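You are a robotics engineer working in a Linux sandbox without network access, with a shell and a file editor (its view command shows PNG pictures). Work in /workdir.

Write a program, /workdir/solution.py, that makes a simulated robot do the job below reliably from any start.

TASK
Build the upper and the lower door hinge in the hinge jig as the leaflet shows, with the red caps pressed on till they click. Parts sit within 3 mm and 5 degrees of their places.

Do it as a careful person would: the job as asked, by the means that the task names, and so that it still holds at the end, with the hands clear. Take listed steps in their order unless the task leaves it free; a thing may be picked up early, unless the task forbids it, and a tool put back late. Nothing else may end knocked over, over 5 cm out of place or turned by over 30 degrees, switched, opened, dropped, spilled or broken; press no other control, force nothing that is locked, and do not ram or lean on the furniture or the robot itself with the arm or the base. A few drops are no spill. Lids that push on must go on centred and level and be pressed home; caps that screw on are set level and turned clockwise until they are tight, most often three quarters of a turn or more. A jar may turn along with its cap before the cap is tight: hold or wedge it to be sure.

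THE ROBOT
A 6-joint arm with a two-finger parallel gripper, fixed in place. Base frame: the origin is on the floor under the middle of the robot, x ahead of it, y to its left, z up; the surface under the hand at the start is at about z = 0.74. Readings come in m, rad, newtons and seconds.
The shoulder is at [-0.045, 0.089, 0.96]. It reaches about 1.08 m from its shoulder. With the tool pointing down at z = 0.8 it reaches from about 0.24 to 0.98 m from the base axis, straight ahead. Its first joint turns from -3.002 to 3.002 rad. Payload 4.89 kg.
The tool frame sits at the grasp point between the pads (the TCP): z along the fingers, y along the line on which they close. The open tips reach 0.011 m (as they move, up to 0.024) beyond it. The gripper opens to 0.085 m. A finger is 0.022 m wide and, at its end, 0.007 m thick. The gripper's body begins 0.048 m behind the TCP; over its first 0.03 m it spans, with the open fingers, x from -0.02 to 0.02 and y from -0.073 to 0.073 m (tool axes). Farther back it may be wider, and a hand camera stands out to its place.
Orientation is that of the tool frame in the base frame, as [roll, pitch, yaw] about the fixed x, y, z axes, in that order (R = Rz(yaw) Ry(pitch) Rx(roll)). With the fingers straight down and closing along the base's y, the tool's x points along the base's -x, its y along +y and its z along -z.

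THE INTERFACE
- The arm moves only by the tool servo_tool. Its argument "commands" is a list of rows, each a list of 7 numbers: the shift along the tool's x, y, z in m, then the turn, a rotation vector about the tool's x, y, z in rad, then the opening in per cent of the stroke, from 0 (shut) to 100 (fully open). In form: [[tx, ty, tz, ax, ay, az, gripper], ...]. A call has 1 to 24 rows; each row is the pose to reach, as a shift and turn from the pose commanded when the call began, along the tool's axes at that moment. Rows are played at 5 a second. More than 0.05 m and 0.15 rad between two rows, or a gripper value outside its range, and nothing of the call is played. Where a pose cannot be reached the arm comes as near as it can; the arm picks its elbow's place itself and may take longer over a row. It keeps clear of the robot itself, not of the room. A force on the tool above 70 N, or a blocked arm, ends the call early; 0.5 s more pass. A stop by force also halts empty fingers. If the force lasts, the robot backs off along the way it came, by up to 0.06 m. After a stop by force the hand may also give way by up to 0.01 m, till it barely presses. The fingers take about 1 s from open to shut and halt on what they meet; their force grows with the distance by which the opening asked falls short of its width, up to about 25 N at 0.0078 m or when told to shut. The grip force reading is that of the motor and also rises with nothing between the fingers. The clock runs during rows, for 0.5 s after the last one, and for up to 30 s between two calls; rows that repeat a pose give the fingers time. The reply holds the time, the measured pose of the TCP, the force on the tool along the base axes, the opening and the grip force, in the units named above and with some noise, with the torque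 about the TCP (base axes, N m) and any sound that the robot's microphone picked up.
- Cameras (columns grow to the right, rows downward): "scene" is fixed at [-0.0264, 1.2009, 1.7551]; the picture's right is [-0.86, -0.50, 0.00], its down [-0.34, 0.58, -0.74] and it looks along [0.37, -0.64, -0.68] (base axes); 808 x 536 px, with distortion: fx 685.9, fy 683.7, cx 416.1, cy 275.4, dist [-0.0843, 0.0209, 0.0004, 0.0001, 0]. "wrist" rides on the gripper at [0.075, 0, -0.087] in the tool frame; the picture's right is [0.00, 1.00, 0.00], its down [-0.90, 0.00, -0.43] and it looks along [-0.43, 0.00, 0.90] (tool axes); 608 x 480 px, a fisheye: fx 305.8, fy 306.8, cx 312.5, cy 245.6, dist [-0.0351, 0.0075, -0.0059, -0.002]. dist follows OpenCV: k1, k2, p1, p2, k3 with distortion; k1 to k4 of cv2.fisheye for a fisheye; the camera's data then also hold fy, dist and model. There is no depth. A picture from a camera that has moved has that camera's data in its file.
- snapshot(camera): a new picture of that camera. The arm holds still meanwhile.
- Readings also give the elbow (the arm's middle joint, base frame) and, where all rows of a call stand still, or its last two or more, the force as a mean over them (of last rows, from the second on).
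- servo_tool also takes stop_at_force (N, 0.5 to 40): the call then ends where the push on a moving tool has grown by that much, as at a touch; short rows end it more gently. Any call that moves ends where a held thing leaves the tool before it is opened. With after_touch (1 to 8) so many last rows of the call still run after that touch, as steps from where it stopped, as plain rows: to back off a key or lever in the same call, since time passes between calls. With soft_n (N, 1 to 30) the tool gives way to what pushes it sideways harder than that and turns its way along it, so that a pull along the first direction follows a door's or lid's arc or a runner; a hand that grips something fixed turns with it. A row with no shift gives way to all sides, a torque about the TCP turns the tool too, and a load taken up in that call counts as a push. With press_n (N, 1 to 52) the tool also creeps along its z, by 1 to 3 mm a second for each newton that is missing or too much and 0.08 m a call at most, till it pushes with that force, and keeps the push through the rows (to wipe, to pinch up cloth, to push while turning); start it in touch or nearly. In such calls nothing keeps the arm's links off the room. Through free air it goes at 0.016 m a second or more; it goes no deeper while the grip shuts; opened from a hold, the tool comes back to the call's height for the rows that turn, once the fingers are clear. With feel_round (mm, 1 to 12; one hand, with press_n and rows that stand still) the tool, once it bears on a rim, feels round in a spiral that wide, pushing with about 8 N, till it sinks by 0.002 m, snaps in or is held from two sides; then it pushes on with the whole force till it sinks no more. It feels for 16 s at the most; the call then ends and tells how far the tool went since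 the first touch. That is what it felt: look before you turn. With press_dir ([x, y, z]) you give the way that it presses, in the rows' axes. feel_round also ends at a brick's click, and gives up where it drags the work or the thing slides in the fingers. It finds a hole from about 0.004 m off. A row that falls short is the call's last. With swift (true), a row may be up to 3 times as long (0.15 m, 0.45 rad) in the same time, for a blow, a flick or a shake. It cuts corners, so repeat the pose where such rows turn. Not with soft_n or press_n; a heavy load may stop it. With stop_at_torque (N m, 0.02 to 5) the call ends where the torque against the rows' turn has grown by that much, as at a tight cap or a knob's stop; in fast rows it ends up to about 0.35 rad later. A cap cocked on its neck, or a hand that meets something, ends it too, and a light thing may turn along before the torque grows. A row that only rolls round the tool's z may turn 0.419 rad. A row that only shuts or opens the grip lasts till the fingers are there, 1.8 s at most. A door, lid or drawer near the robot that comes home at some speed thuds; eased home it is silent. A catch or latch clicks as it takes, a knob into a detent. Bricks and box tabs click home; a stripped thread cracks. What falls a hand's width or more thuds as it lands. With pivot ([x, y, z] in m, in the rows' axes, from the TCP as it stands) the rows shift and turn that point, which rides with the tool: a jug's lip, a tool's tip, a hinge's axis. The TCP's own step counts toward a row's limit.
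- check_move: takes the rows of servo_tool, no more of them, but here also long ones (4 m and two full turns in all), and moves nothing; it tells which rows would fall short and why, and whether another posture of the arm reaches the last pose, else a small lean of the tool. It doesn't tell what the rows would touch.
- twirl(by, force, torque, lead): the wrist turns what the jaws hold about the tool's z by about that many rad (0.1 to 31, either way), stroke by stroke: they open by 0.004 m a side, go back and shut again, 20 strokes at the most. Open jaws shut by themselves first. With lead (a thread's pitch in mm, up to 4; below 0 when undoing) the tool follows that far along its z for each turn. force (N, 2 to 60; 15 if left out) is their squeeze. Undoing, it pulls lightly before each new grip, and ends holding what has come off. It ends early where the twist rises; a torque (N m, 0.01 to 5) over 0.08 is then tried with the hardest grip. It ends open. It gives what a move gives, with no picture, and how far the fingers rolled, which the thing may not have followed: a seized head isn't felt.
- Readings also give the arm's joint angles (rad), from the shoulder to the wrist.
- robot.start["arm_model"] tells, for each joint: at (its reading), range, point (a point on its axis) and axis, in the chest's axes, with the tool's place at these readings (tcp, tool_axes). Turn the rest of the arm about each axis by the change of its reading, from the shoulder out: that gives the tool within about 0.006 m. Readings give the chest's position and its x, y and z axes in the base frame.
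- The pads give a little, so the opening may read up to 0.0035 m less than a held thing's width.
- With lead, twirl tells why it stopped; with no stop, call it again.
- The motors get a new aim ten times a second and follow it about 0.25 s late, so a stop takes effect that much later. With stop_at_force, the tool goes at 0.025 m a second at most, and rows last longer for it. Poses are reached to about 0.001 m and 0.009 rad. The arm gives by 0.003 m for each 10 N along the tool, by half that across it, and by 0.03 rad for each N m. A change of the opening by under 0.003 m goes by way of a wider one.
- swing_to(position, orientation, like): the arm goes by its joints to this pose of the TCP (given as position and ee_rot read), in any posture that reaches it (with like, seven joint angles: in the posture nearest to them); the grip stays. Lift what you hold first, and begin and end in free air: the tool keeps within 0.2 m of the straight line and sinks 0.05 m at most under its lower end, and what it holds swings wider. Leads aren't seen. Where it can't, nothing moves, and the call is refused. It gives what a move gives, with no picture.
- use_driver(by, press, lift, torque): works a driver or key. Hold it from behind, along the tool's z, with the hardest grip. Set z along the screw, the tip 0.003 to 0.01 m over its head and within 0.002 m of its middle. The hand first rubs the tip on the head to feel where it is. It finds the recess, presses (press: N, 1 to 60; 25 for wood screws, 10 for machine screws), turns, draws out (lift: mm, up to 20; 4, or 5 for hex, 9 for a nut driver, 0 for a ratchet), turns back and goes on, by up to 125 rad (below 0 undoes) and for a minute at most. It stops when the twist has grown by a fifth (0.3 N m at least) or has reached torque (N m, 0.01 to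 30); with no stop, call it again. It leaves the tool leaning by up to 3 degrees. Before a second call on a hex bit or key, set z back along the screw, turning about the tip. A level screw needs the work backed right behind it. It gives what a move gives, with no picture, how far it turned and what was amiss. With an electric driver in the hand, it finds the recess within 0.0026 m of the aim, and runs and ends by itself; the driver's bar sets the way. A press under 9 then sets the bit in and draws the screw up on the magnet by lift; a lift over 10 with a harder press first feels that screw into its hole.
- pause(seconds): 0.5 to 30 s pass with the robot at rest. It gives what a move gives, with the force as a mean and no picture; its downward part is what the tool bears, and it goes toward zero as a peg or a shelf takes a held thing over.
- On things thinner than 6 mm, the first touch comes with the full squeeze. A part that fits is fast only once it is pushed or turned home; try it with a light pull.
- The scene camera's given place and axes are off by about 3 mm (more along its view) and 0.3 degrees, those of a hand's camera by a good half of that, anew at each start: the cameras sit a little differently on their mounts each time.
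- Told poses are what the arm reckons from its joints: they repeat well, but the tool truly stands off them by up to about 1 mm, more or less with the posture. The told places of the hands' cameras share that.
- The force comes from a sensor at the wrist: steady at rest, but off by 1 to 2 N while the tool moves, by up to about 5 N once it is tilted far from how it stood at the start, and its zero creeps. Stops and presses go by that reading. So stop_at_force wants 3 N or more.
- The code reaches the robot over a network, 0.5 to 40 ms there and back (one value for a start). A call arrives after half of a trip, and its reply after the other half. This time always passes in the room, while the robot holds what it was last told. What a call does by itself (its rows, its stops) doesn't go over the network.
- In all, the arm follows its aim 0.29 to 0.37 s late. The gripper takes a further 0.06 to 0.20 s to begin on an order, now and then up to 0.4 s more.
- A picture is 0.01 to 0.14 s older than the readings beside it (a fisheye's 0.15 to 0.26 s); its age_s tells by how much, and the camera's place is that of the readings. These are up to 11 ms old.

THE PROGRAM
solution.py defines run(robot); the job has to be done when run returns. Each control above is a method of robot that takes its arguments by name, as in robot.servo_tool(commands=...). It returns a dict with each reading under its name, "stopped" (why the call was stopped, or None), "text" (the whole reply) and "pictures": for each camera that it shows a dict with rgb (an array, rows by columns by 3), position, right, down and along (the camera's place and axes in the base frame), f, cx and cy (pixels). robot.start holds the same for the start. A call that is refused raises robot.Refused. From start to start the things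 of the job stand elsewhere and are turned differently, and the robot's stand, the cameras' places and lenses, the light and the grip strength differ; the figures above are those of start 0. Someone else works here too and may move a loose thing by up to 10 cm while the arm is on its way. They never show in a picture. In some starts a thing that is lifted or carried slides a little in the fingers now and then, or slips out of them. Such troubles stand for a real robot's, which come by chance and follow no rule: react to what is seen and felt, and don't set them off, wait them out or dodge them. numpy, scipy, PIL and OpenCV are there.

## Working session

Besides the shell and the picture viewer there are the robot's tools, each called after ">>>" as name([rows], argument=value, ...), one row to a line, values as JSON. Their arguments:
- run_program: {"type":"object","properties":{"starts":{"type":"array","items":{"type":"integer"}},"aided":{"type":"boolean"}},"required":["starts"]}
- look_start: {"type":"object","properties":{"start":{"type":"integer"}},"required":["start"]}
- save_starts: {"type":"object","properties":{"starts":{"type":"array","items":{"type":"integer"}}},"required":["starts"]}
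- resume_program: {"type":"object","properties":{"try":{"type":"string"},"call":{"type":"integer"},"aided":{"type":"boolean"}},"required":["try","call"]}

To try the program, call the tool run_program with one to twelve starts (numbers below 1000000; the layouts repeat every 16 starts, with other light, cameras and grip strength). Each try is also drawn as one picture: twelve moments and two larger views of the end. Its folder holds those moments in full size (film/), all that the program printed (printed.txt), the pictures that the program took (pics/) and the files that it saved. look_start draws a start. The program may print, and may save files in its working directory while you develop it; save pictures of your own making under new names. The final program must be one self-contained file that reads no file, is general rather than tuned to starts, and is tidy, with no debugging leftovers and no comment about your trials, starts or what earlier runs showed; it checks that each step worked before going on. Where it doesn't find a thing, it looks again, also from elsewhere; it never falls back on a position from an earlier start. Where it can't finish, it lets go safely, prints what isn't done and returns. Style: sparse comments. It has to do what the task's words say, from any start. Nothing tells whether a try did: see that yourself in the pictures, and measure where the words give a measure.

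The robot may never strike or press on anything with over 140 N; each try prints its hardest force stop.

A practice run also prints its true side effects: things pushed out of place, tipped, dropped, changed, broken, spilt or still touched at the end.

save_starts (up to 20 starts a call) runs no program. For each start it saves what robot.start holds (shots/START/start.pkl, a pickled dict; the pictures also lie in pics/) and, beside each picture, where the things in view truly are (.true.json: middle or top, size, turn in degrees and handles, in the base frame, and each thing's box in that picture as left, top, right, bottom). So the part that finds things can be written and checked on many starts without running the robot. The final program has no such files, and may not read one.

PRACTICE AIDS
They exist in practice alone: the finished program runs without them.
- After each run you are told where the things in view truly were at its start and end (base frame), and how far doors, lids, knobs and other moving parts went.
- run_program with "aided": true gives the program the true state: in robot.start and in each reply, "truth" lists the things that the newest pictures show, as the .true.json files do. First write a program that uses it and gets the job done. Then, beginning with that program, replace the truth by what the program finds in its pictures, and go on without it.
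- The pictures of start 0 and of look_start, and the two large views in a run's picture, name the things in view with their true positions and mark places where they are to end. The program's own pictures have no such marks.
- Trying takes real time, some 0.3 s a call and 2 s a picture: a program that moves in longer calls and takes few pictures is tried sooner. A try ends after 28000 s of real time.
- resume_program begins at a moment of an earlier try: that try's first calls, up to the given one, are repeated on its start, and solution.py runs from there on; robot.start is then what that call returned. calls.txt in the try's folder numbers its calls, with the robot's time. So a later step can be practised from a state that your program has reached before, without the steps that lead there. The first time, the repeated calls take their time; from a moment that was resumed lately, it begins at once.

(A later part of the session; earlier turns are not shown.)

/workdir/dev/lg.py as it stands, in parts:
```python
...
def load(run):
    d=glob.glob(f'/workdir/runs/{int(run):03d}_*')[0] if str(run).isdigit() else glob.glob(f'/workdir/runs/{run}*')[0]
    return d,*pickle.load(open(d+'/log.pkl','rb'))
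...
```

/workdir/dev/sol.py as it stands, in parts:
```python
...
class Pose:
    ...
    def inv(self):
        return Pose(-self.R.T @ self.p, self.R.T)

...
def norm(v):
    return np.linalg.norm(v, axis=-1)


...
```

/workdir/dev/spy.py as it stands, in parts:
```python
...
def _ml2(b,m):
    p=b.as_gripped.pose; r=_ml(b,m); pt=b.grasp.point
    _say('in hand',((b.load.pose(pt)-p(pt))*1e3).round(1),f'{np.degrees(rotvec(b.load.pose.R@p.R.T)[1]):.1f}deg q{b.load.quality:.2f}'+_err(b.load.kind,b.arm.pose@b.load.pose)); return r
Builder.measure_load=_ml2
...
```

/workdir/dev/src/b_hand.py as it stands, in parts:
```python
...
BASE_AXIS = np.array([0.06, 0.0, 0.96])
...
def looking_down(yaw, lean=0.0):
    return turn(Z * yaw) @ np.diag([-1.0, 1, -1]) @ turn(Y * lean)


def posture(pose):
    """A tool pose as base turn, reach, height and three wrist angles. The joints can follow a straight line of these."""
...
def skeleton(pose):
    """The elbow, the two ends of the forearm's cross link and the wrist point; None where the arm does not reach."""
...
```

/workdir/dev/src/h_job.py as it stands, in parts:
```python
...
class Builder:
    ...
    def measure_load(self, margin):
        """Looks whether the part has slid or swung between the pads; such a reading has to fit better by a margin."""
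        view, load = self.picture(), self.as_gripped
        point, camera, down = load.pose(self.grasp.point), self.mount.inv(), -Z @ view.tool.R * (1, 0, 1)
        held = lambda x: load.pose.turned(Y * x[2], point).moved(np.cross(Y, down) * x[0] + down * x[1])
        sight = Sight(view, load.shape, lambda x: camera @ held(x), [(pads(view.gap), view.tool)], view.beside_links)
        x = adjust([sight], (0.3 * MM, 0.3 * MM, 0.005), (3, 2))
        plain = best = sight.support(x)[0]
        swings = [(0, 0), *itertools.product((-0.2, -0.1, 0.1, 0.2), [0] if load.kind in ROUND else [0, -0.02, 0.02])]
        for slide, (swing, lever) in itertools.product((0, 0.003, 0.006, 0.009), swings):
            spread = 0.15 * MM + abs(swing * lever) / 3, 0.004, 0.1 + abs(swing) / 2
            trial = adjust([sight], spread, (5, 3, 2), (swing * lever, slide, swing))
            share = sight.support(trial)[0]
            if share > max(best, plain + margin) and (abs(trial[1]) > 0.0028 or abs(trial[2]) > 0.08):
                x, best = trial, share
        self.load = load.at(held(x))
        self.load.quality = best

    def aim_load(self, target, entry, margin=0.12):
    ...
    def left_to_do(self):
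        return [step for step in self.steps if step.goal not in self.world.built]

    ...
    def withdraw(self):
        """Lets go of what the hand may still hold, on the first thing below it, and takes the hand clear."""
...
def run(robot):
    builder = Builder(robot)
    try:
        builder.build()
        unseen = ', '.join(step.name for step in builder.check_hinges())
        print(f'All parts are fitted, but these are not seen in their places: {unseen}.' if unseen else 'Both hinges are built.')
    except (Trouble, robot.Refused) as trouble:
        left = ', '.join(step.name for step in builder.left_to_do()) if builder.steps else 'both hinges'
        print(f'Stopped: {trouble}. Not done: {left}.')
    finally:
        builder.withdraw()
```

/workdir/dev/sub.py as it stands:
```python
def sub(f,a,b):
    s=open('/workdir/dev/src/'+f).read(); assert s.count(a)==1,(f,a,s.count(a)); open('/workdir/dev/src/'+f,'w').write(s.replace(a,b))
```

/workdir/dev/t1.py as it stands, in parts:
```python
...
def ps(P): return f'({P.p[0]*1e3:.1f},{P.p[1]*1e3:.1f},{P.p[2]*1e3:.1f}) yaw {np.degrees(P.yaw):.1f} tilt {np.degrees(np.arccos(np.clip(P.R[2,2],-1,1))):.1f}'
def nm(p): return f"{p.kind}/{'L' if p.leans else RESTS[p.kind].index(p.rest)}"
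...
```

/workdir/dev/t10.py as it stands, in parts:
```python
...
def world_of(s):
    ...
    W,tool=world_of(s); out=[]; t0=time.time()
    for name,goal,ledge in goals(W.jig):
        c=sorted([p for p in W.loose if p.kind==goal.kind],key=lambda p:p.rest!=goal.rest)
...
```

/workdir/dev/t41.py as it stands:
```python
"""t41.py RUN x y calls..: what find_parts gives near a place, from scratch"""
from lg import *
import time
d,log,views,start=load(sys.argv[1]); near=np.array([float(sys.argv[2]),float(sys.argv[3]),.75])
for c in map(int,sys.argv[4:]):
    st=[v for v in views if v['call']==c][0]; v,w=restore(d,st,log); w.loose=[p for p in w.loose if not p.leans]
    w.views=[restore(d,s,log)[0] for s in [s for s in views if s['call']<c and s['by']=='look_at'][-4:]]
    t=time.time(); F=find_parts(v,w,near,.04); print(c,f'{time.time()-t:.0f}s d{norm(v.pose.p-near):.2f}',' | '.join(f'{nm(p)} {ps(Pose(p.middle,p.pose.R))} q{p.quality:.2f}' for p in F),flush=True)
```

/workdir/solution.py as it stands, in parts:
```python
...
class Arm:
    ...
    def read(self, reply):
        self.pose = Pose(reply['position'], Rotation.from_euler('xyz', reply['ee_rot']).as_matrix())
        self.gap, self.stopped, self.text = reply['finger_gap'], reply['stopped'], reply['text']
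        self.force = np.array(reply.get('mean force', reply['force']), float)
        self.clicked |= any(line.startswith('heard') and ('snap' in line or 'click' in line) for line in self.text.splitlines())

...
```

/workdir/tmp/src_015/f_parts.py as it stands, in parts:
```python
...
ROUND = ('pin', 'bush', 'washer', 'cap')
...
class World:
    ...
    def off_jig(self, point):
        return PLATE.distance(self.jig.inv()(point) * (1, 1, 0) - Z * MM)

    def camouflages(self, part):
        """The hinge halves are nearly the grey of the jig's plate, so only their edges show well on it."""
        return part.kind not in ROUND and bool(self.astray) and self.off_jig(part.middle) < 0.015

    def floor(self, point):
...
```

View /workdir/tmp/a.png

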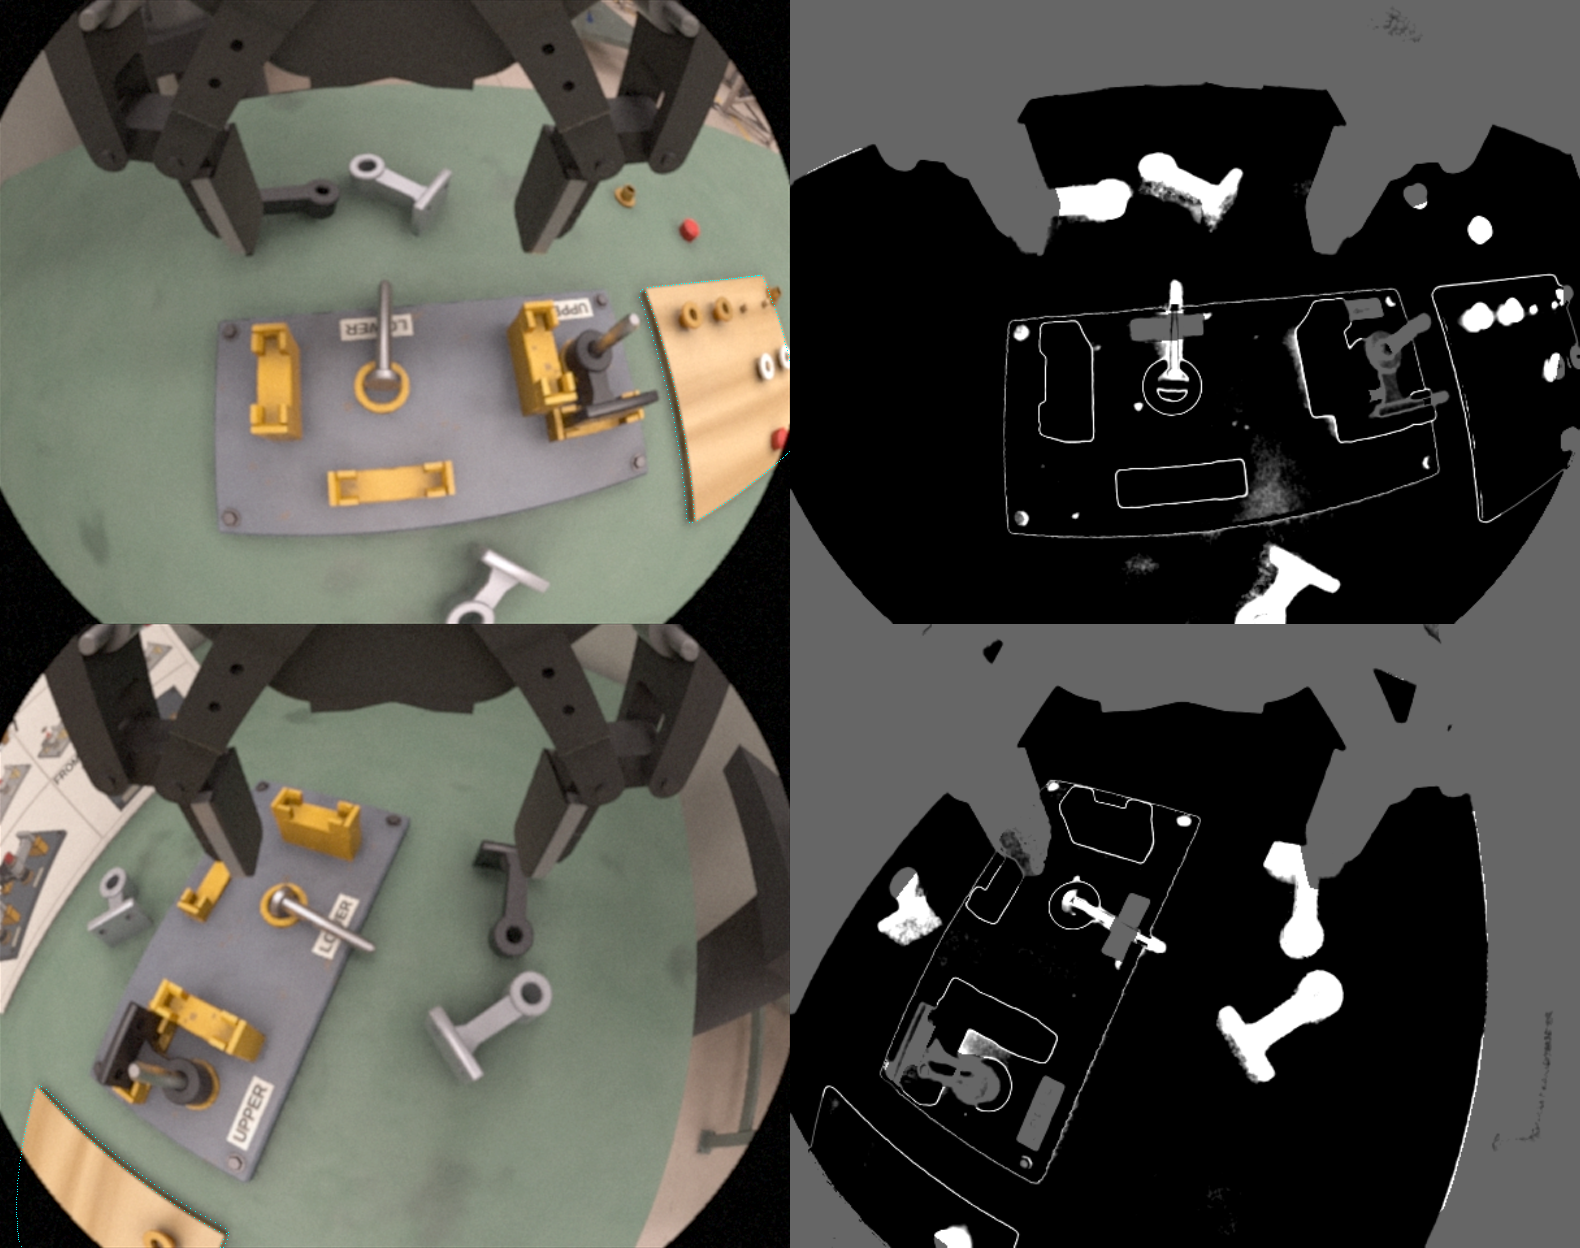

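```bash
cd /workdir/dev; for c in 173 187 203; do echo == $c; python t21.py 017_start116 $c .595 .260 0.04 | cut -c1-250 | head -30; done
```

```text
== 173
blob [314. 204.] 451 [('pin/0', np.float64(0.37), 0)] [ 0.23  0.12 -0.52  0.5 ]
blob [314. 204.] 451 [('pin/1', np.float64(0.37), -6)] [ 0.23  0.12 -0.52  0.5 ]
blob [314. 204.] 451 [('pin/L', np.float64(0.42), 15), ('pin/L', np.float64(0.4), -10), ('pin/L', np.float64(0.39), -52), ('pin/L', np.float64(0.33), 172)] [ 0.23  0.12 -0.52  0.5 ]
    fit pin/0 (630.5,255.1,790.8) yaw 0.0 tilt 0.0 q0.46 out0.46 col1.00 reg0.38
    fit pin/1 (594.4,260.0,761.6) yaw -6.5 tilt 95.5 q0.60 out0.60 col1.00 reg0.50
    fit pin/L (636.7,251.2,790.6) yaw 12.9 tilt 163.9 q0.11 out0.33 col0.00 reg0.00
    fit pin/L (637.5,251.2,790.6) yaw 13.7 tilt 164.9 q0.11 out0.32 col0.00 reg0.00
    fit pin/L (622.8,254.2,784.8) yaw -4.1 tilt 144.3 q0.32 out0.39 col0.74 reg0.17
    fit pin/L (622.7,254.2,784.9) yaw -4.0 tilt 143.9 q0.30 out0.38 col0.69 reg0.17
    fit pin/L (629.5,254.0,791.3) yaw -129.8 tilt 3.0 q0.44 out0.44 col1.00 reg0.32
    fit pin/L (629.6,253.9,791.4) yaw -128.6 tilt 2.8 q0.43 out0.43 col1.00 reg0.32
    fit pin/L (598.1,259.5,763.5) yaw -6.5 tilt 92.4 q0.53 out0.53 col1.00 reg0.47
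    fit pin/L (598.0,259.6,763.4) yaw -6.4 tilt 92.5 q0.53 out0.53 col1.00 reg0.48
    fit pin/L (609.8,258.7,787.1) yaw 170.5 tilt 44.0 q0.44 out0.44 col1.00 reg0.42
    fit pin/L (609.7,258.7,787.0) yaw 170.7 tilt 44.2 q0.44 out0.44 col1.00 reg0.42
blob [311. 255.] 165 [] [ 0.2   0.07 -0.33 -0.05]
blob [311. 255.] 165 [('bush/3', np.float64(0.25), 78), ('bush/2', np.float64(0.21), 78)] [ 0.2   0.07 -0.33 -0.05]
blob [311. 255.] 165 [('pin/L', np.float64(0.3), -6), ('pin/L', np.float64(0.3), 172), ('pin/L', np.float64(0.29), 172), ('pin/L', np.float64(0.28), -8)] [ 0.2   0.07 -0.33 -0.05]
== 187
blob [379. 261.] 410 [] [ 0.24  0.11 -0.1   0.75]
blob [379. 261.] 410 [('pin/1', np.float64(0.37), -6)] [ 0.24  0.11 -0.1   0.75]
blob [379. 261.] 410 [('pin/L', np.float64(0.45), 140), ('pin/L', np.float64(0.41), 102), ('pin/L', np.float64(0.37), 172), ('pin/L', np.float64(0.36), 158)] [ 0.24  0.11 -0.1   0.75]
    fit pin/1 (593.1,260.3,761.8) yaw -5.3 tilt 95.1 q0.51 out0.51 col1.00 reg0.56
    fit pin/L (618.7,268.2,782.1) yaw 143.4 tilt 149.2 q0.17 out0.49 col0.00 reg0.14
    fit pin/L (618.9,268.0,782.1) yaw 143.5 tilt 148.9 q0.17 out0.49 col0.00 reg0.14
    fit pin/L (600.5,271.3,789.6) yaw 103.8 tilt 161.7 q0.14 out0.41 col0.00 reg0.18
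    fit pin/L (601.7,271.2,789.8) yaw 109.4 tilt 161.0 q0.14 out0.41 col0.00 reg0.17
    fit pin/L (593.5,263.6,762.1) yaw -7.3 tilt 94.4 q0.55 out0.55 col1.00 reg0.47
    fit pin/L (593.6,263.5,762.0) yaw -7.1 tilt 94.8 q0.55 out0.55 col1.00 reg0.47
    fit pin/L (601.4,268.0,784.7) yaw 157.8 tilt 54.4 q0.45 out0.45 col1.00 reg0.40
    fit pin/L (601.5,268.1,785.1) yaw 157.3 tilt 53.7 q0.45 out0.45 col1.00 reg0.39
    fit pin/L (589.2,265.1,777.2) yaw -2.2 tilt 125.2 q0.49 out0.49 col1.00 reg0.47
    fit pin/L (589.3,264.9,776.9) yaw -2.1 tilt 125.7 q0.49 out0.49 col1.00 reg0.47
blob [329. 234.] 168 [] [ 0.19  0.13 -0.15  0.54]
blob [329. 234.] 168 [('bush/2', np.float64(0.24), -95), ('bush/3', np.float64(0.15), 84)] [ 0.19  0.13 -0.15  0.54]
blob [329. 234.] 168 [('pin/L', np.float64(0.35), -3), ('pin/L', np.float64(0.32), -4), ('pin/L', np.float64(0.31), 8), ('pin/L', np.float64(0.31), 2)] [ 0.19  0.13 -0.15  0.54]
== 203
blob [240. 176.] 438 [('pin/0', np.float64(0.15), 0)] [ 0.25  0.12 -0.25  0.6 ]
blob [240. 176.] 438 [('pin/1', np.float64(0.34), -6)] [ 0.25  0.12 -0.25  0.6 ]
blob [240. 176.] 438 [('pin/L', np.float64(0.46), 102), ('pin/L', np.float64(0.42), 100), ('pin/L', np.float64(0.35), 32), ('pin/L', np.float64(0.33), 160)] [ 0.25  0.12 -0.25  0.6 ]
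    fit pin/0 (630.5,255.2,790.8) yaw 0.0 tilt 0.0 q0.39 out0.39 col1.00 reg0.23
    fit pin/1 (594.0,259.3,761.8) yaw -6.4 tilt 95.2 q0.57 out0.57 col1.00 reg0.60
    fit pin/L (629.5,260.5,792.8) yaw 97.7 tilt 153.6 q0.12 out0.36 col0.00 reg0.06
    fit pin/L (630.6,262.1,792.4) yaw 97.3 tilt 156.1 q0.13 out0.37 col0.00 reg0.04
    fit pin/L (627.6,267.4,792.2) yaw 104.4 tilt 20.8 q0.50 out0.50 col1.00 reg0.35
    fit pin/L (627.5,267.4,792.2) yaw 104.6 tilt 20.8 q0.50 out0.50 col1.00 reg0.35
    fit pin/L (609.4,263.4,784.9) yaw 30.2 tilt 143.4 q0.35 out0.41 col0.76 reg0.26
    fit pin/L (609.3,263.4,784.8) yaw 30.3 tilt 143.5 q0.35 out0.41 col0.76 reg0.27
    fit pin/L (602.9,268.4,782.4) yaw 160.0 tilt 57.9 q0.46 out0.46 col1.00 reg0.40
    fit pin/L (603.4,267.4,779.4) yaw 162.7 tilt 63.5 q0.49 out0.49 col1.00 reg0.36
    fit pin/L (613.9,268.8,790.2) yaw 143.5 tilt 36.4 q0.47 out0.47 col1.00 reg0.38
    fit pin/L (613.9,268.9,790.2) yaw 143.5 tilt 36.4 q0.47 out0.47 col1.00 reg0.38
blob [204. 133.] 259 [] [ 0.2   0.1  -0.29  0.46]
blob [204. 133.] 259 [('pin/1', np.float64(0.31), 170), ('bush/2', np.float64(0.28), -96), ('bush/2', np.float64(0.26), -95), ('bush/3', np.float64(0.19), 82)] [ 0.2   0.1  -0.29  0.46]
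blob [204. 133.] 259 [('pin/L', np.float64(0.36), 168), ('pin/L', np.float64(0.36), 172), ('pin/L', np.float64(0.33), 2), ('pin/L', np.float64(0.32), 160)] [ 0.2   0.1  -0.29  0.46]
    fit pin/1 (596.4,258.8,761.8) yaw 169.8 tilt 95.2 q0.46 out0.46 col1.00 reg0.56
    fit bush/2 (567.9,265.7,749.9) yaw -98.1 tilt 108.4 q0.34 out0.51 col0.47 reg0.28
    fit bush/2 (571.3,269.9,763.9) yaw -97.5 tilt 108.3 q0.30 out0.46 col0.47 reg0.26
    fit bush/3 (568.7,251.6,751.6) yaw 82.4 tilt 93.7 q0.24 out0.35 col0.52 reg0.34
    fit bush/3 (572.2,256.4,765.2) yaw 77.5 tilt 96.8 q0.24 out0.35 col0.50 reg0.32
    fit pin/L (593.0,260.6,754.4) yaw 169.9 tilt 83.3 q0.52 out0.52 col1.00 reg0.44
    fit pin/L (593.0,260.3,753.7) yaw 170.2 tilt 84.3 q0.52 out0.52 col1.00 reg0.44
    fit pin/L (593.6,255.5,749.7) yaw -7.8 tilt 91.7 q0.58 out0.58 col1.00 reg0.64
    fit pin/L (593.6,255.4,749.5) yaw -8.0 tilt 92.0 q0.58 out0.58 col1.00 reg0.64
    fit pin/L (593.3,261.9,769.4) yaw 5.2 tilt 105.8 q0.44 out0.44 col1.00 reg0.46
    fit pin/L (592.0,262.7,772.1) yaw 4.0 tilt 101.5 q0.44 out0.44 col1.00 reg0.42
    fit pin/L (603.7,267.7,780.7) yaw 161.2 tilt 61.0 q0.49 out0.49 col1.00 reg0.38
```

```bash
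cd /workdir/dev; cat t16.py; cat t38.py; cat lg.py
```

```text
from ds import *
import time
from multiprocessing import Pool
cv2.setNumThreads(1)
def one(run):
    D=dataset(run); w=D[10][2]; res=[]
    for n,(c,v,_,T) in enumerate(D):
        if n<4 or MODE=='s' and n>9 or MODE=='o' and n<10: continue
        near=v.on_plane(v.project(v.pose.p-Z*.1),.75)[0] if n>9 else None
        w.views=[x[1] for x in D[:max(n,10)] if x[1] is not v]
        t=time.process_time(); F=find_parts(v,w,near,.14 if n>9 else np.inf); t=time.process_time()-t
        known=w.free_area(v); used=set()
        for p in T:
            m=v.silhouette(p.shape,p.pose)>0; d=norm(p.middle-v.pose.p)
            tw=[f for f in F if norm((f.middle-p.middle)[:2])<.022]; f=min(tw,key=lambda f:(f.kind!=p.kind,norm(f.middle-p.middle)),default=None); used.add(id(f))
            full=m.any() and known[m].mean()>.95 and not(m[[0,-1]].any() or m[:,[0,-1]].any())
            if not f and (not full or d>.45 or near is not None and norm((p.middle-near)[:2])>.12): continue
            ok=f and f.kind==p.kind and f.rest==p.rest and norm(f.middle-p.middle)<.007
            res.append(dict(run=run[9:],c=c,over=n>9,what='ok' if ok else 'wrong' if f else 'miss',true=nm(p),got=f and nm(f),q=f and f.quality,doubt=f.doubt if f else d,err=f and f.middle-p.middle,
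               im=None if ok else overlay(v,[(p.shape,p.pose,(0,255,255))]*(not f)+([(f.shape,f.pose,(255,0,255))] if f else []),max(30,int(306*p.shape.radius/d)+12),2)))
        for f in F:
            if id(f) not in used: res.append(dict(run=run[9:],c=c,over=n>9,what='ghost',true='',got=nm(f),q=f.quality,doubt=f.doubt,im=overlay(v,[(f.shape,f.pose,(255,0,255))],max(30,int(306*f.shape.radius/norm(f.middle-v.pose.p))+12),2)))
        res.append(dict(what='time',t=t,over=n>9))
    return res
MODE=sys.argv[1]
if __name__=='__main__':
    with Pool(2) as P: R=sum(P.map(one,RUNS,1),[])
    for over in (False,True):
        S=[r for r in R if r['over']==over]
        if S: print('over' if over else 'survey',{k:sum(r['what']==k for r in S) for k in('ok','wrong','miss','ghost')},'time',np.percentile([r['t'] for r in S if 't' in r],(50,90,100)).round(1),'q ok',np.percentile([r['q'] for r in S if r['what']=='ok'],(0,2,10,50)).round(2))
    import collections
    pickle.dump(R,open('/workdir/tmp/R.pkl','wb'))
    print(collections.Counter((r['over'],r['true'],r['got']) for r in R if r['what'] in('wrong','miss','ghost')).most_common(24))
    bad=[r for r in R if r.get('im') is not None]; bad.sort(key=lambda r:(r['what'],r['doubt']))
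    sh=lambda k:(k or '-').replace('short ','s').replace('long ','l').replace('bracket','br')
    bad=[r for r in bad if r['doubt']<.4]; print(len(bad))
    save('a.png',sheet([label(label(label(cv2.resize(r['im'],(130,130),interpolation=cv2.INTER_AREA),f"{r['run']}:{r['c']} {r['what']}"),f"{sh(r['true'])}>{sh(r['got'])}",(2,110)),f"q{r['q'] or 0:.2f} d{r['doubt']:.2f}",(2,125)) for r in bad[:72]],12))
"""t38.py RUN call step: plan for the loose part nearest to the tool of that take picture"""
from lg import *
from t10 import lean
import time
d,log,views,start=load(sys.argv[1]); c=int(sys.argv[2])
st=[v for v in views if v['call']>=c][0]; v,w=restore(d,st,log)
step=list(steps_for(w.jig))[len(w.built)]; part=min((p for p in w.loose if p.kind==step.goal.kind),key=lambda p:(not p.fallen,norm(p.middle-v.tool.p)))
print(step.name,nm(part),ps(part.pose))
for i in range(3):
    t=time.time(); pl=plan_transfer(w,part,step.goal,step.ledge)
    if not pl: print('none'); break
    print(f"c{pl.cost:.2f} pick c{pl.pick.cost:.2f} w{pl.grasp.width*1e3:.0f} o{pl.pick.opening*1e3:.0f} l{lean(pl.pick.tool)}/{lean(pl.place.tool)}",'JIG' if pl.into_jig else nm(pl.place.part),(pl.pick.tool.p*1e3).round(1),f'{time.time()-t:.0f}s'); w.shunned.append(pl.pick.tool)
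    if len(sys.argv)>3:
        T=pl.pick.tool; inv=pl.pick.part.pose.inv()
        for h in (0,.005,.01,.015,.02,.024,.03):
            cl=body_cloud(T.raised(h),pl.pick.opening); dd=part.shape.distance(inv(cl[:,:3]))-cl[:,3]; k=np.argsort(dd)[:3]
            print(h,[(round(dd[i]*1e3,1),(inv(cl[i,:3])*1e3).round().tolist(),(T.raised(h).inv()(cl[i,:3])*1e3).round().tolist()) for i in k])
        break
"""lg.py RUN a b : calls with force, gap, truth of things near the tool"""
from t1 import *
import sys,glob
def load(run):
    d=glob.glob(f'/workdir/runs/{int(run):03d}_*')[0] if str(run).isdigit() else glob.glob(f'/workdir/runs/{run}*')[0]
    return d,*pickle.load(open(d+'/log.pkl','rb'))
def restore(d,st,log):
    import json
    from PIL import Image
    pic=dict(log[st['call']-1][2]['pictures'][st['cam']])
    files=sorted((f for f in glob.glob(d+'/pics/*.png') if '/000_' not in f),key=lambda f:int(f.split('/')[-1].split('_')[0]))
    pic['rgb']=np.array(Image.open(files[sum(n=='snapshot' for n,_,_ in log[:st['call']-1])]))
    v=View(pic,Pose(*st['tool']),st['gap'],Pose(*st['mount']),st['tint']) if st['cam']=='wrist' else View(pic)
    v.rgb=pic['rgb']; w=None
    if st['world']:
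        W=st['world']; w=World(Pose(*W['jig'])); w.astray=W.get('astray',set()); w.board=W['board'] and Pose(*W['board']); w.leaflet=W['leaflet'] and Pose(*W['leaflet'])
        for k in('loose','built'): setattr(w,k,[Part(a,RESTS[a][b] if isinstance(b,int) else b,Pose(p,R),q,di) for a,b,p,R,q,di in W[k]])
    return v,w
if __name__=='__main__':
    d,log,views,start=load(sys.argv[1]); a,b=int(sys.argv[2]),int(sys.argv[3]); near=float(sys.argv[4]) if len(sys.argv)>4 else .08
    by={v['call']:v['by'] for v in views}; p=np.zeros(3)
    for i in range(a,b+1):
        n,k,r=log[i-1]
        if n=='snapshot':
            print(i,'snap',by.get(i),'|','; '.join(f"{t['name'].replace('hinge ','')} {np.round(np.array(t['centre'])*1e3).astype(int)} y{t['yaw']:.0f} t{t['tilt']:.0f}" for t in r.get('truth',[]) if 'centre' in t and norm(np.array(t['centre'][:2])-p[:2])<near))
        else:
            p=np.array(r['position'])
            print(i,f"t{r['t']:.0f} rows{len(k.get('commands',[]))}",{a:b for a,b in k.items() if a not in('commands','press_dir')} or '',(p*1e3).round(1),np.degrees(r['ee_rot']).round(1),'f',r['force'],f"gap {r['finger_gap']*1e3:.1f}",(r['stopped'] or '')[:50],r.get('heard',''))
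```

```bash
cd /workdir/dev; python - <<'E'
from sub import sub
sub('f_parts.py','''        """The hinge halves are nearly the grey of the jig's plate, so only their edges show well on it."""
        return part.kind not in ROUND and bool(self.astray) and self.off_jig(part.middle) < 0.015
''','''        """Hinge halves and lying pins are nearly the grey of the jig's plate, so only their edges show well on it."""
        grey = part.kind not in ROUND or part.kind == 'pin' and abs(part.pose.R[2, 2]) < 0.25
        return grey and bool(self.astray) and self.off_jig(part.middle) < 0.015
''')
E
python build.py; python t41.py 017_start116 .595 .260 173 175 185 187 203 205 207 217
```

```text
173 2s d0.26 pin/1 (594.4,260.0,761.6) yaw -6.5 tilt 95.5 q0.67
175 2s d0.25 pin/1 (594.2,259.4,761.7) yaw -6.1 tilt 95.3 q0.64
185 2s d0.27 pin/1 (594.1,259.7,761.8) yaw -5.9 tilt 95.2 q0.53
187 2s d0.27 pin/L (591.4,265.6,766.8) yaw -7.3 tilt 93.7 q0.55
203 0s d0.26 pin/1 (594.0,259.3,761.8) yaw -6.4 tilt 95.2 q0.57
205 0s d0.34 
207 0s d0.32 
217 0s d0.41 
```

```bash
cd /workdir/dev; sed -i 's/for name,goal,ledge in goals(W.jig):/for name,goal,ledge in ((st.name,st.goal,st.ledge) for st in steps_for(W.jig)):/' t10.py; (python t10.py 0 1 2 3 4 5 6 7 > ../tmp/o1 2>&1 &  python t10.py 8 9 10 11 12 13 14 15 > ../tmp/o2 2>&1; wait); cat ../tmp/o1 ../tmp/o2 | cut -c1-420
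```

```text
0 15.8 pin c0.0 w10 l0/0 o14 15 | pin c0.0 w10 l0/0 o14 14 | short bracket c0.2 w56 l0/0 o14 33 | long bracket c-0.2 w14 l0/0 o14 14 | bush c0.0 w14 l0/0 o14 8 | bush c0.0 w14 l0/0 o14 14 | short leaf c0.2 w48 l0/0 o14 12 | long leaf c0.3 w14 l8/8 o14 24 | bush c0.7 w24 l0/0 o14 8 | bush c0.6 w24 l0/0 o14 10 | washer c0.8 w26 l0/0 o14 10 | washer c0.8 w26 l0/0 o14 13 | cap c0.0 w22 l0/0 o14 9 | cap c0.0 w22 l0/0 o14 
1 15.7 short bracket>spot c1.5 w56 l23/23 o14 19
2 10.3 
3 9.8 pin c2.6 w10 l45/50 o14 21
4 9.1 washer c1.1 w26 l8/8 o14 10
5 10.1 
6 9.6 
7 9.9 
8 12.9 
9 10.4 
10 9.8 
11 10.6 
12 9.4 
13 9.9 
14 7.1 
15 10.6 
```

```bash
cd /workdir/dev; python - <<'E'
from t10 import *
W,tool=world_of(1)
print('jig',ps(W.jig))
for p in W.loose:
    T=Pose(p.middle+Z*.01,looking_down(0)); print(nm(p),(p.middle*1e3).round(),'jigxy',(W.jig.inv()(p.middle)*1e3).round()[:2],'base %.2f r %.2f'%(posture(T)[0],norm((p.middle-BASE_AXIS)[:2])))
E
grep -n "take plan\|TROUBLE" ../runs/015_start81/printed.txt | cut -c1-200
```

```text
jig (291.1,-679.3,754.0) yaw -135.3 tilt 0.0
pin/0 [ 612. -405.  777.] jigxy [-421.   31.] base -0.83 r 0.68
short bracket/0 [  174. -1015.   760.] jigxy [319. 156.] base -1.59 r 1.02
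short leaf/0 [ 143. -593.  758.] jigxy [  44. -166.] base -1.66 r 0.60
bush/0 [ 347. -380.  748.] jigxy [-250. -173.] base -1.21 r 0.48
bush/1 [ 434. -492.  758.] jigxy [-233.  -33.] base -1.14 r 0.62
washer/0 [ 554. -464.  761.] jigxy [-338.   32.] base -0.95 r 0.68
pin/0 [ 501. -703.  777.] jigxy [-132.  165.] base -1.17 r 0.83
long bracket/0 [ -57. -938.  760.] jigxy [429. -61.] base -1.84 r 0.95
long leaf/0 [  55. -801.  758.] jigxy [253. -80.] base -1.75 r 0.80
bush/0 [ 411. -804.  748.] jigxy [  3. 173.] base -1.31 r 0.88
bush/1 [ 398. -529.  758.] jigxy [-182.  -32.] base -1.22 r 0.63
washer/0 [ 517. -501.  761.] jigxy [-286.   32.] base -1.03 r 0.68
cap/0 [ 694. -570.  748.] jigxy [-363.  206.] base -0.89 r 0.85
cap/0 [ 500. -312.  748.] jigxy [-407. -114.] base -0.87 r 0.54
11:[ 29    64s] take plan c0.00 w10 pick (501.5,-702.7,811.0) y150.0 t180.0 o24 jig (332.8,-629.9,825.2) y134.8 t180.0 gap 9.9 
17:[ 44    87s] take plan c0.01 w10 pick (611.2,-405.5,811.0) y180.0 t180.0 o24 jig (237.1,-725.1,825.2) y134.8 t180.0 gap 9.9 
23:[ 60   119s] take plan c1.54 w56 pick (174.9,-984.4,775.1) y88.3 t157.4 o70 SPOT (185.3,-435.4,776.1) y135.0 t157.5 gap 56.1 
28:[ 76   149s] take plan c0.17 w56 pick (186.2,-436.1,777.0) y-45.2 t179.9 o70 jig (363.8,-661.1,796.3) y134.8 t180.0 gap 56.1 
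34:[ 94   187s] take plan c0.51 w56 pick (-73.9,-902.6,776.6) y-66.0 t172.4 o70 jig (282.8,-771.1,796.2) y134.8 t172.5 gap 56.1 
40:[111   218s] take plan c0.00 w14 pick (411.1,-803.9,769.1) y135.0 t180.0 o28 jig (332.8,-629.9,809.0) y134.8 t180.0 gap 13.5 
46:[126   241s] take plan c0.00 w14 pick (347.0,-380.0,769.1) y150.0 t180.0 o28 jig (237.1,-725.0,809.0) y134.8 t180.0 gap 13.5 
52:[141   269s] take plan c0.18 w48 pick (123.8,-614.1,775.8) y-132.7 t179.9 o62 jig (301.6,-660.9,819.8) y-135.2 t180.0 gap 48.0 
58:[156   297s] take plan c-0.02 w14 pick (55.3,-792.7,772.2) y92.5 t180.0 o28 jig (213.6,-748.3,816.8) y-135.2 t180.0 gap 15.3 
64:[173   328s] take plan c0.61 w24 pick (397.3,-529.3,786.5) y150.2 t180.0 o38 jig (332.8,-629.9,834.9) y134.8 t180.0 gap 23.1 
70:[188   352s] take plan c0.62 w24 pick (434.3,-492.4,786.5) y150.2 t180.0 o38 jig (237.0,-725.0,834.9) y134.8 t180.0 gap 23.1 
76:[204   382s] take plan c0.76 w26 pick (517.1,-501.0,781.4) y120.2 t180.0 o40 jig (332.8,-629.9,836.8) y134.8 t180.0 gap 25.2 
82:[220   409s] take plan c0.79 w26 pick (554.2,-464.5,781.4) y105.2 t180.0 o40 jig (237.0,-725.0,836.8) y134.8 t180.0 gap 25.5 
88:[236   435s] take plan c0.00 w22 pick (500.6,-311.8,765.5) y165.0 t180.0 o36 jig (332.8,-629.9,844.2) y134.8 t180.0 gap 21.6 
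95:[251   460s] take plan c0.01 w22 pick (694.3,-570.6,765.5) y165.0 t180.0 o36 jig (237.0,-725.0,844.2) y134.8 t180.0 gap 21.6 
```

```bash
cd /workdir/dev; python - <<'E'
import glob,pickle,collections,re
for d in sorted(glob.glob('/workdir/runs/0[01]*/log.pkl')):
    try: log=pickle.load(open(d,'rb'))[0]
    except Exception as e: continue
    L=[(i+1,l[:160]) for i,(n,k,r) in enumerate(log) for l in r['text'].splitlines() if 'out of reach' in l]
    if L: print(d.split('/')[-2],len(L),L[0])
E
cat build.py; cat sm.py
```

```text
import glob,sys,os
here=os.path.dirname(os.path.abspath(__file__))
src=''.join(open(f).read() for f in sorted(glob.glob(here+'/src/*.py')))
open(here+'/sol.py','w').write(src)
if len(sys.argv)>1:
    for extra in sys.argv[1:]:
        if extra!='final': src+='\n\n'+open(here+'/'+extra).read()
    open(here+'/../solution.py','w').write(src)
"""sm.py RUN : anomalies per start"""
import sys,glob,re
import numpy as np
for d in sorted(glob.glob(f'/workdir/runs/{int(sys.argv[1]):03d}_*'),key=lambda d:int(d.split('start')[-1])):
    if len(sys.argv)>2 and d.split('start')[-1] not in sys.argv[2:]: continue
    L=[l.rstrip() for l in open(d+'/printed.txt') if l.strip()]
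    print('##',d.split('/')[-1],sum('=== DONE' in l for l in L),'done',L[-1][:40]); n=0; kind=''; sv=0; out=[]
    for l in L:
        show=False
        m=re.search(r'ERR \[(.*?)\] tilt (-?\d+)(?: yaw (-?\d+))?',l); e=np.array(m[1].split(),float) if m else None
        bad=m and (abs(e[:2]).max()>1.9 or abs(e[2])>2.6 or abs(int(m[2]))>2 or m[3] and abs(int(m[3]))>2)
        if 'TROUBLE' in l: show=True
        elif ' seek ' in l: kind=l.split('seek ')[1].split(' (')[0]; show=bad
        elif 'in hand' in l: x=re.search(r'hand \[(.*?)\] (\S+)deg q(\S+)',l); show=bad or abs(np.array(x[1].split(),float)).max()>1.5 or abs(float(x[2]))>2 or float(x[3])<.45
        elif 'lower short' in l: show=abs(float(l.split('short ')[1].split()[0]))>(3.5 if 'cap' not in kind else 6)
        elif 'find_in_jig' in l: show=bad or 'seated' not in l
        elif ' survey ' in l: sv+=1; show=sv>1; l=l[:20]
        elif ' take ' in l: show='SPOT' in l; l=l[:22]+' SPOT'
        elif 'DONE' in l: n+=1; show='recover' in l
        elif 'HEARD' in l: show='snap' not in l
        elif any(k in l for k in('find_','calibrate',' cpu ','Both hinges')): pass
        else: show=True
        if show: out.append(f'  {n:2d} {kind[:9]:9s} '+re.sub(r'\s+',' ',l).replace('stopped in row','row')[:135])
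    print('\n'.join(out[:int(__import__('os').environ.get('N',10))]))Traceback (most recent call last):
  File "<stdin>", line 5, in <module>
ValueError: too many values to unpack (expected 3)
```

```bash
cd /workdir/dev; python - <<'E'
import glob,pickle,collections,re
for d in sorted(glob.glob('/workdir/runs/0[01]*/log.pkl')):
    try:
        log=pickle.load(open(d,'rb'))[0]
        L=[(i+1,l[:160]) for i,(n,k,r) in enumerate(log) for l in r['text'].splitlines() if 'out of reach' in l]
    except Exception as e: continue
    if L: print(d.split('/')[-2],len(L),L[0])
E
```

```text
008_start32 8 (144, "out of reach, approached as far as the arm can: row 1 (row 1: the arm would meet the robot's body; short by 0.011 m and 0.0 rad)")
017_start113 18 (73, "out of reach, approached as far as the arm can: row 8 (row 8: the arm would meet the robot's body; short by 0.011 m and 0.105 rad)")
```

```bash
cd /workdir/dev; python - <<'E'
from lg import *
d,log,views,start=load('008_start32')
for i,(n,k,r) in enumerate(log):
    if 'out of reach' in r['text']:
        T=Pose(r['position'],Rotation.from_euler('xyz',r['ee_rot']).as_matrix())
        print(i+1,r['position'],r['joint angles'],posture(T).round(2),skeleton(T) is not None)
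E
```

```text
144 [0.3288, -0.0223, 0.7867] [-0.6, -0.075, 0.0, 2.779, 2.702, 1.573, 0.443] [-0.6   0.23  0.79  0.   -0.   -0.44] False
151 [0.3273, -0.0212, 0.7879] [-0.604, -0.087, 0.0, 2.784, 2.698, 1.569, 0.44] [-0.6   0.23  0.79 -0.    0.   -0.44] False
158 [0.328, -0.0214, 0.7881] [-0.604, -0.087, 0.0, 2.779, 2.69, 1.569, 0.431] [-0.6   0.23  0.79  0.    0.   -0.43] False
165 [0.3283, -0.0221, 0.7874] [-0.607, -0.082, 0.0, 2.779, 2.693, 1.567, 0.426] [-0.61  0.23  0.79  0.    0.   -0.43] False
172 [0.3279, -0.0212, 0.7839] [-0.599, -0.059, 0.0, 2.786, 2.726, 1.573, 0.445] [-0.6   0.23  0.78 -0.   -0.   -0.44] False
179 [0.3276, -0.0216, 0.7868] [-0.606, -0.082, 0.0, 2.782, 2.698, 1.567, 0.438] [-0.61  0.23  0.79  0.    0.   -0.44] False
186 [0.3282, -0.0214, 0.7879] [-0.597, -0.082, 0.0, 2.779, 2.695, 1.574, 0.445] [-0.6   0.23  0.79  0.   -0.   -0.45] False
193 [0.3281, -0.0217, 0.783] [-0.604, -0.056, 0.0, 2.786, 2.728, 1.569, 0.438] [-0.6   0.23  0.78  0.    0.   -0.44] False
```

```bash
cd /workdir/dev; python - <<'E'
from sub import sub
sub('h_job.py',"""        self.load = load.at(held(x))
        self.load.quality = best
""","""        self.load = load.at(held(x))
""")
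sub('h_job.py',"""    except (Trouble, robot.Refused) as trouble:
        left = ', '.join(step.name for step in builder.left_to_do()) if builder.steps else 'both hinges'
        print(f'Stopped: {trouble}. Not done: {left}.')
    finally:
        builder.withdraw()""","""    except Exception as trouble:
        left = ', '.join(step.name for step in builder.left_to_do()) if builder.steps else 'both hinges'
        print(f'Stopped: {trouble}. Not done: {left or "the last check"}.')
    with contextlib.suppress(robot.Refused):
        builder.withdraw()""")
E
sed -i "s/deg q{b.load.quality:.2f}'/deg q1'/" spy.py
python build.py final; python -m pyflakes ../solution.py 2>&1 | head; python - <<'E'
import ast,re,collections
src=open('/workdir/solution.py').read(); t=ast.parse(src)
names=collections.Counter(re.findall(r'[A-Za-z_]\w*',src))
defs=set()
for n in ast.walk(t):
    if isinstance(n,(ast.FunctionDef,ast.ClassDef)): defs.add(n.name)
    if isinstance(n,ast.Name) and isinstance(n.ctx,ast.Store): defs.add(n.id)
    if isinstance(n,ast.Attribute) and isinstance(n.ctx,ast.Store): defs.add(n.attr)
    if isinstance(n,ast.arg): defs.add(n.arg)
print([d for d in defs if names[d]<2])
# unused locals
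for f in ast.walk(t):
    if isinstance(f,ast.FunctionDef):
        st={n.id for n in ast.walk(f) if isinstance(n,ast.Name) and isinstance(n.ctx,ast.Store)}|{a.arg for a in f.args.args}
        ld={n.id for n in ast.walk(f) if isinstance(n,ast.Name) and isinstance(n.ctx,ast.Load)}
        u=st-ld-{'_','self'}
        if u: print(f.name,u)
at=collections.Counter(n.attr for n in ast.walk(t) if isinstance(n,ast.Attribute) and isinstance(n.ctx,ast.Load))
print({n.attr for n in ast.walk(t) if isinstance(n,ast.Attribute) and isinstance(n.ctx,ast.Store) and not at[n.attr]})
print(max(map(len,src.splitlines())),sum(len(l)>130 for l in src.splitlines()),len(src.splitlines()))
E
```

```text
python3.13: No module named pyflakes
['__call__', '__matmul__', 'run']
outline {'step', 'eye'}
set()
151 19 1946
```

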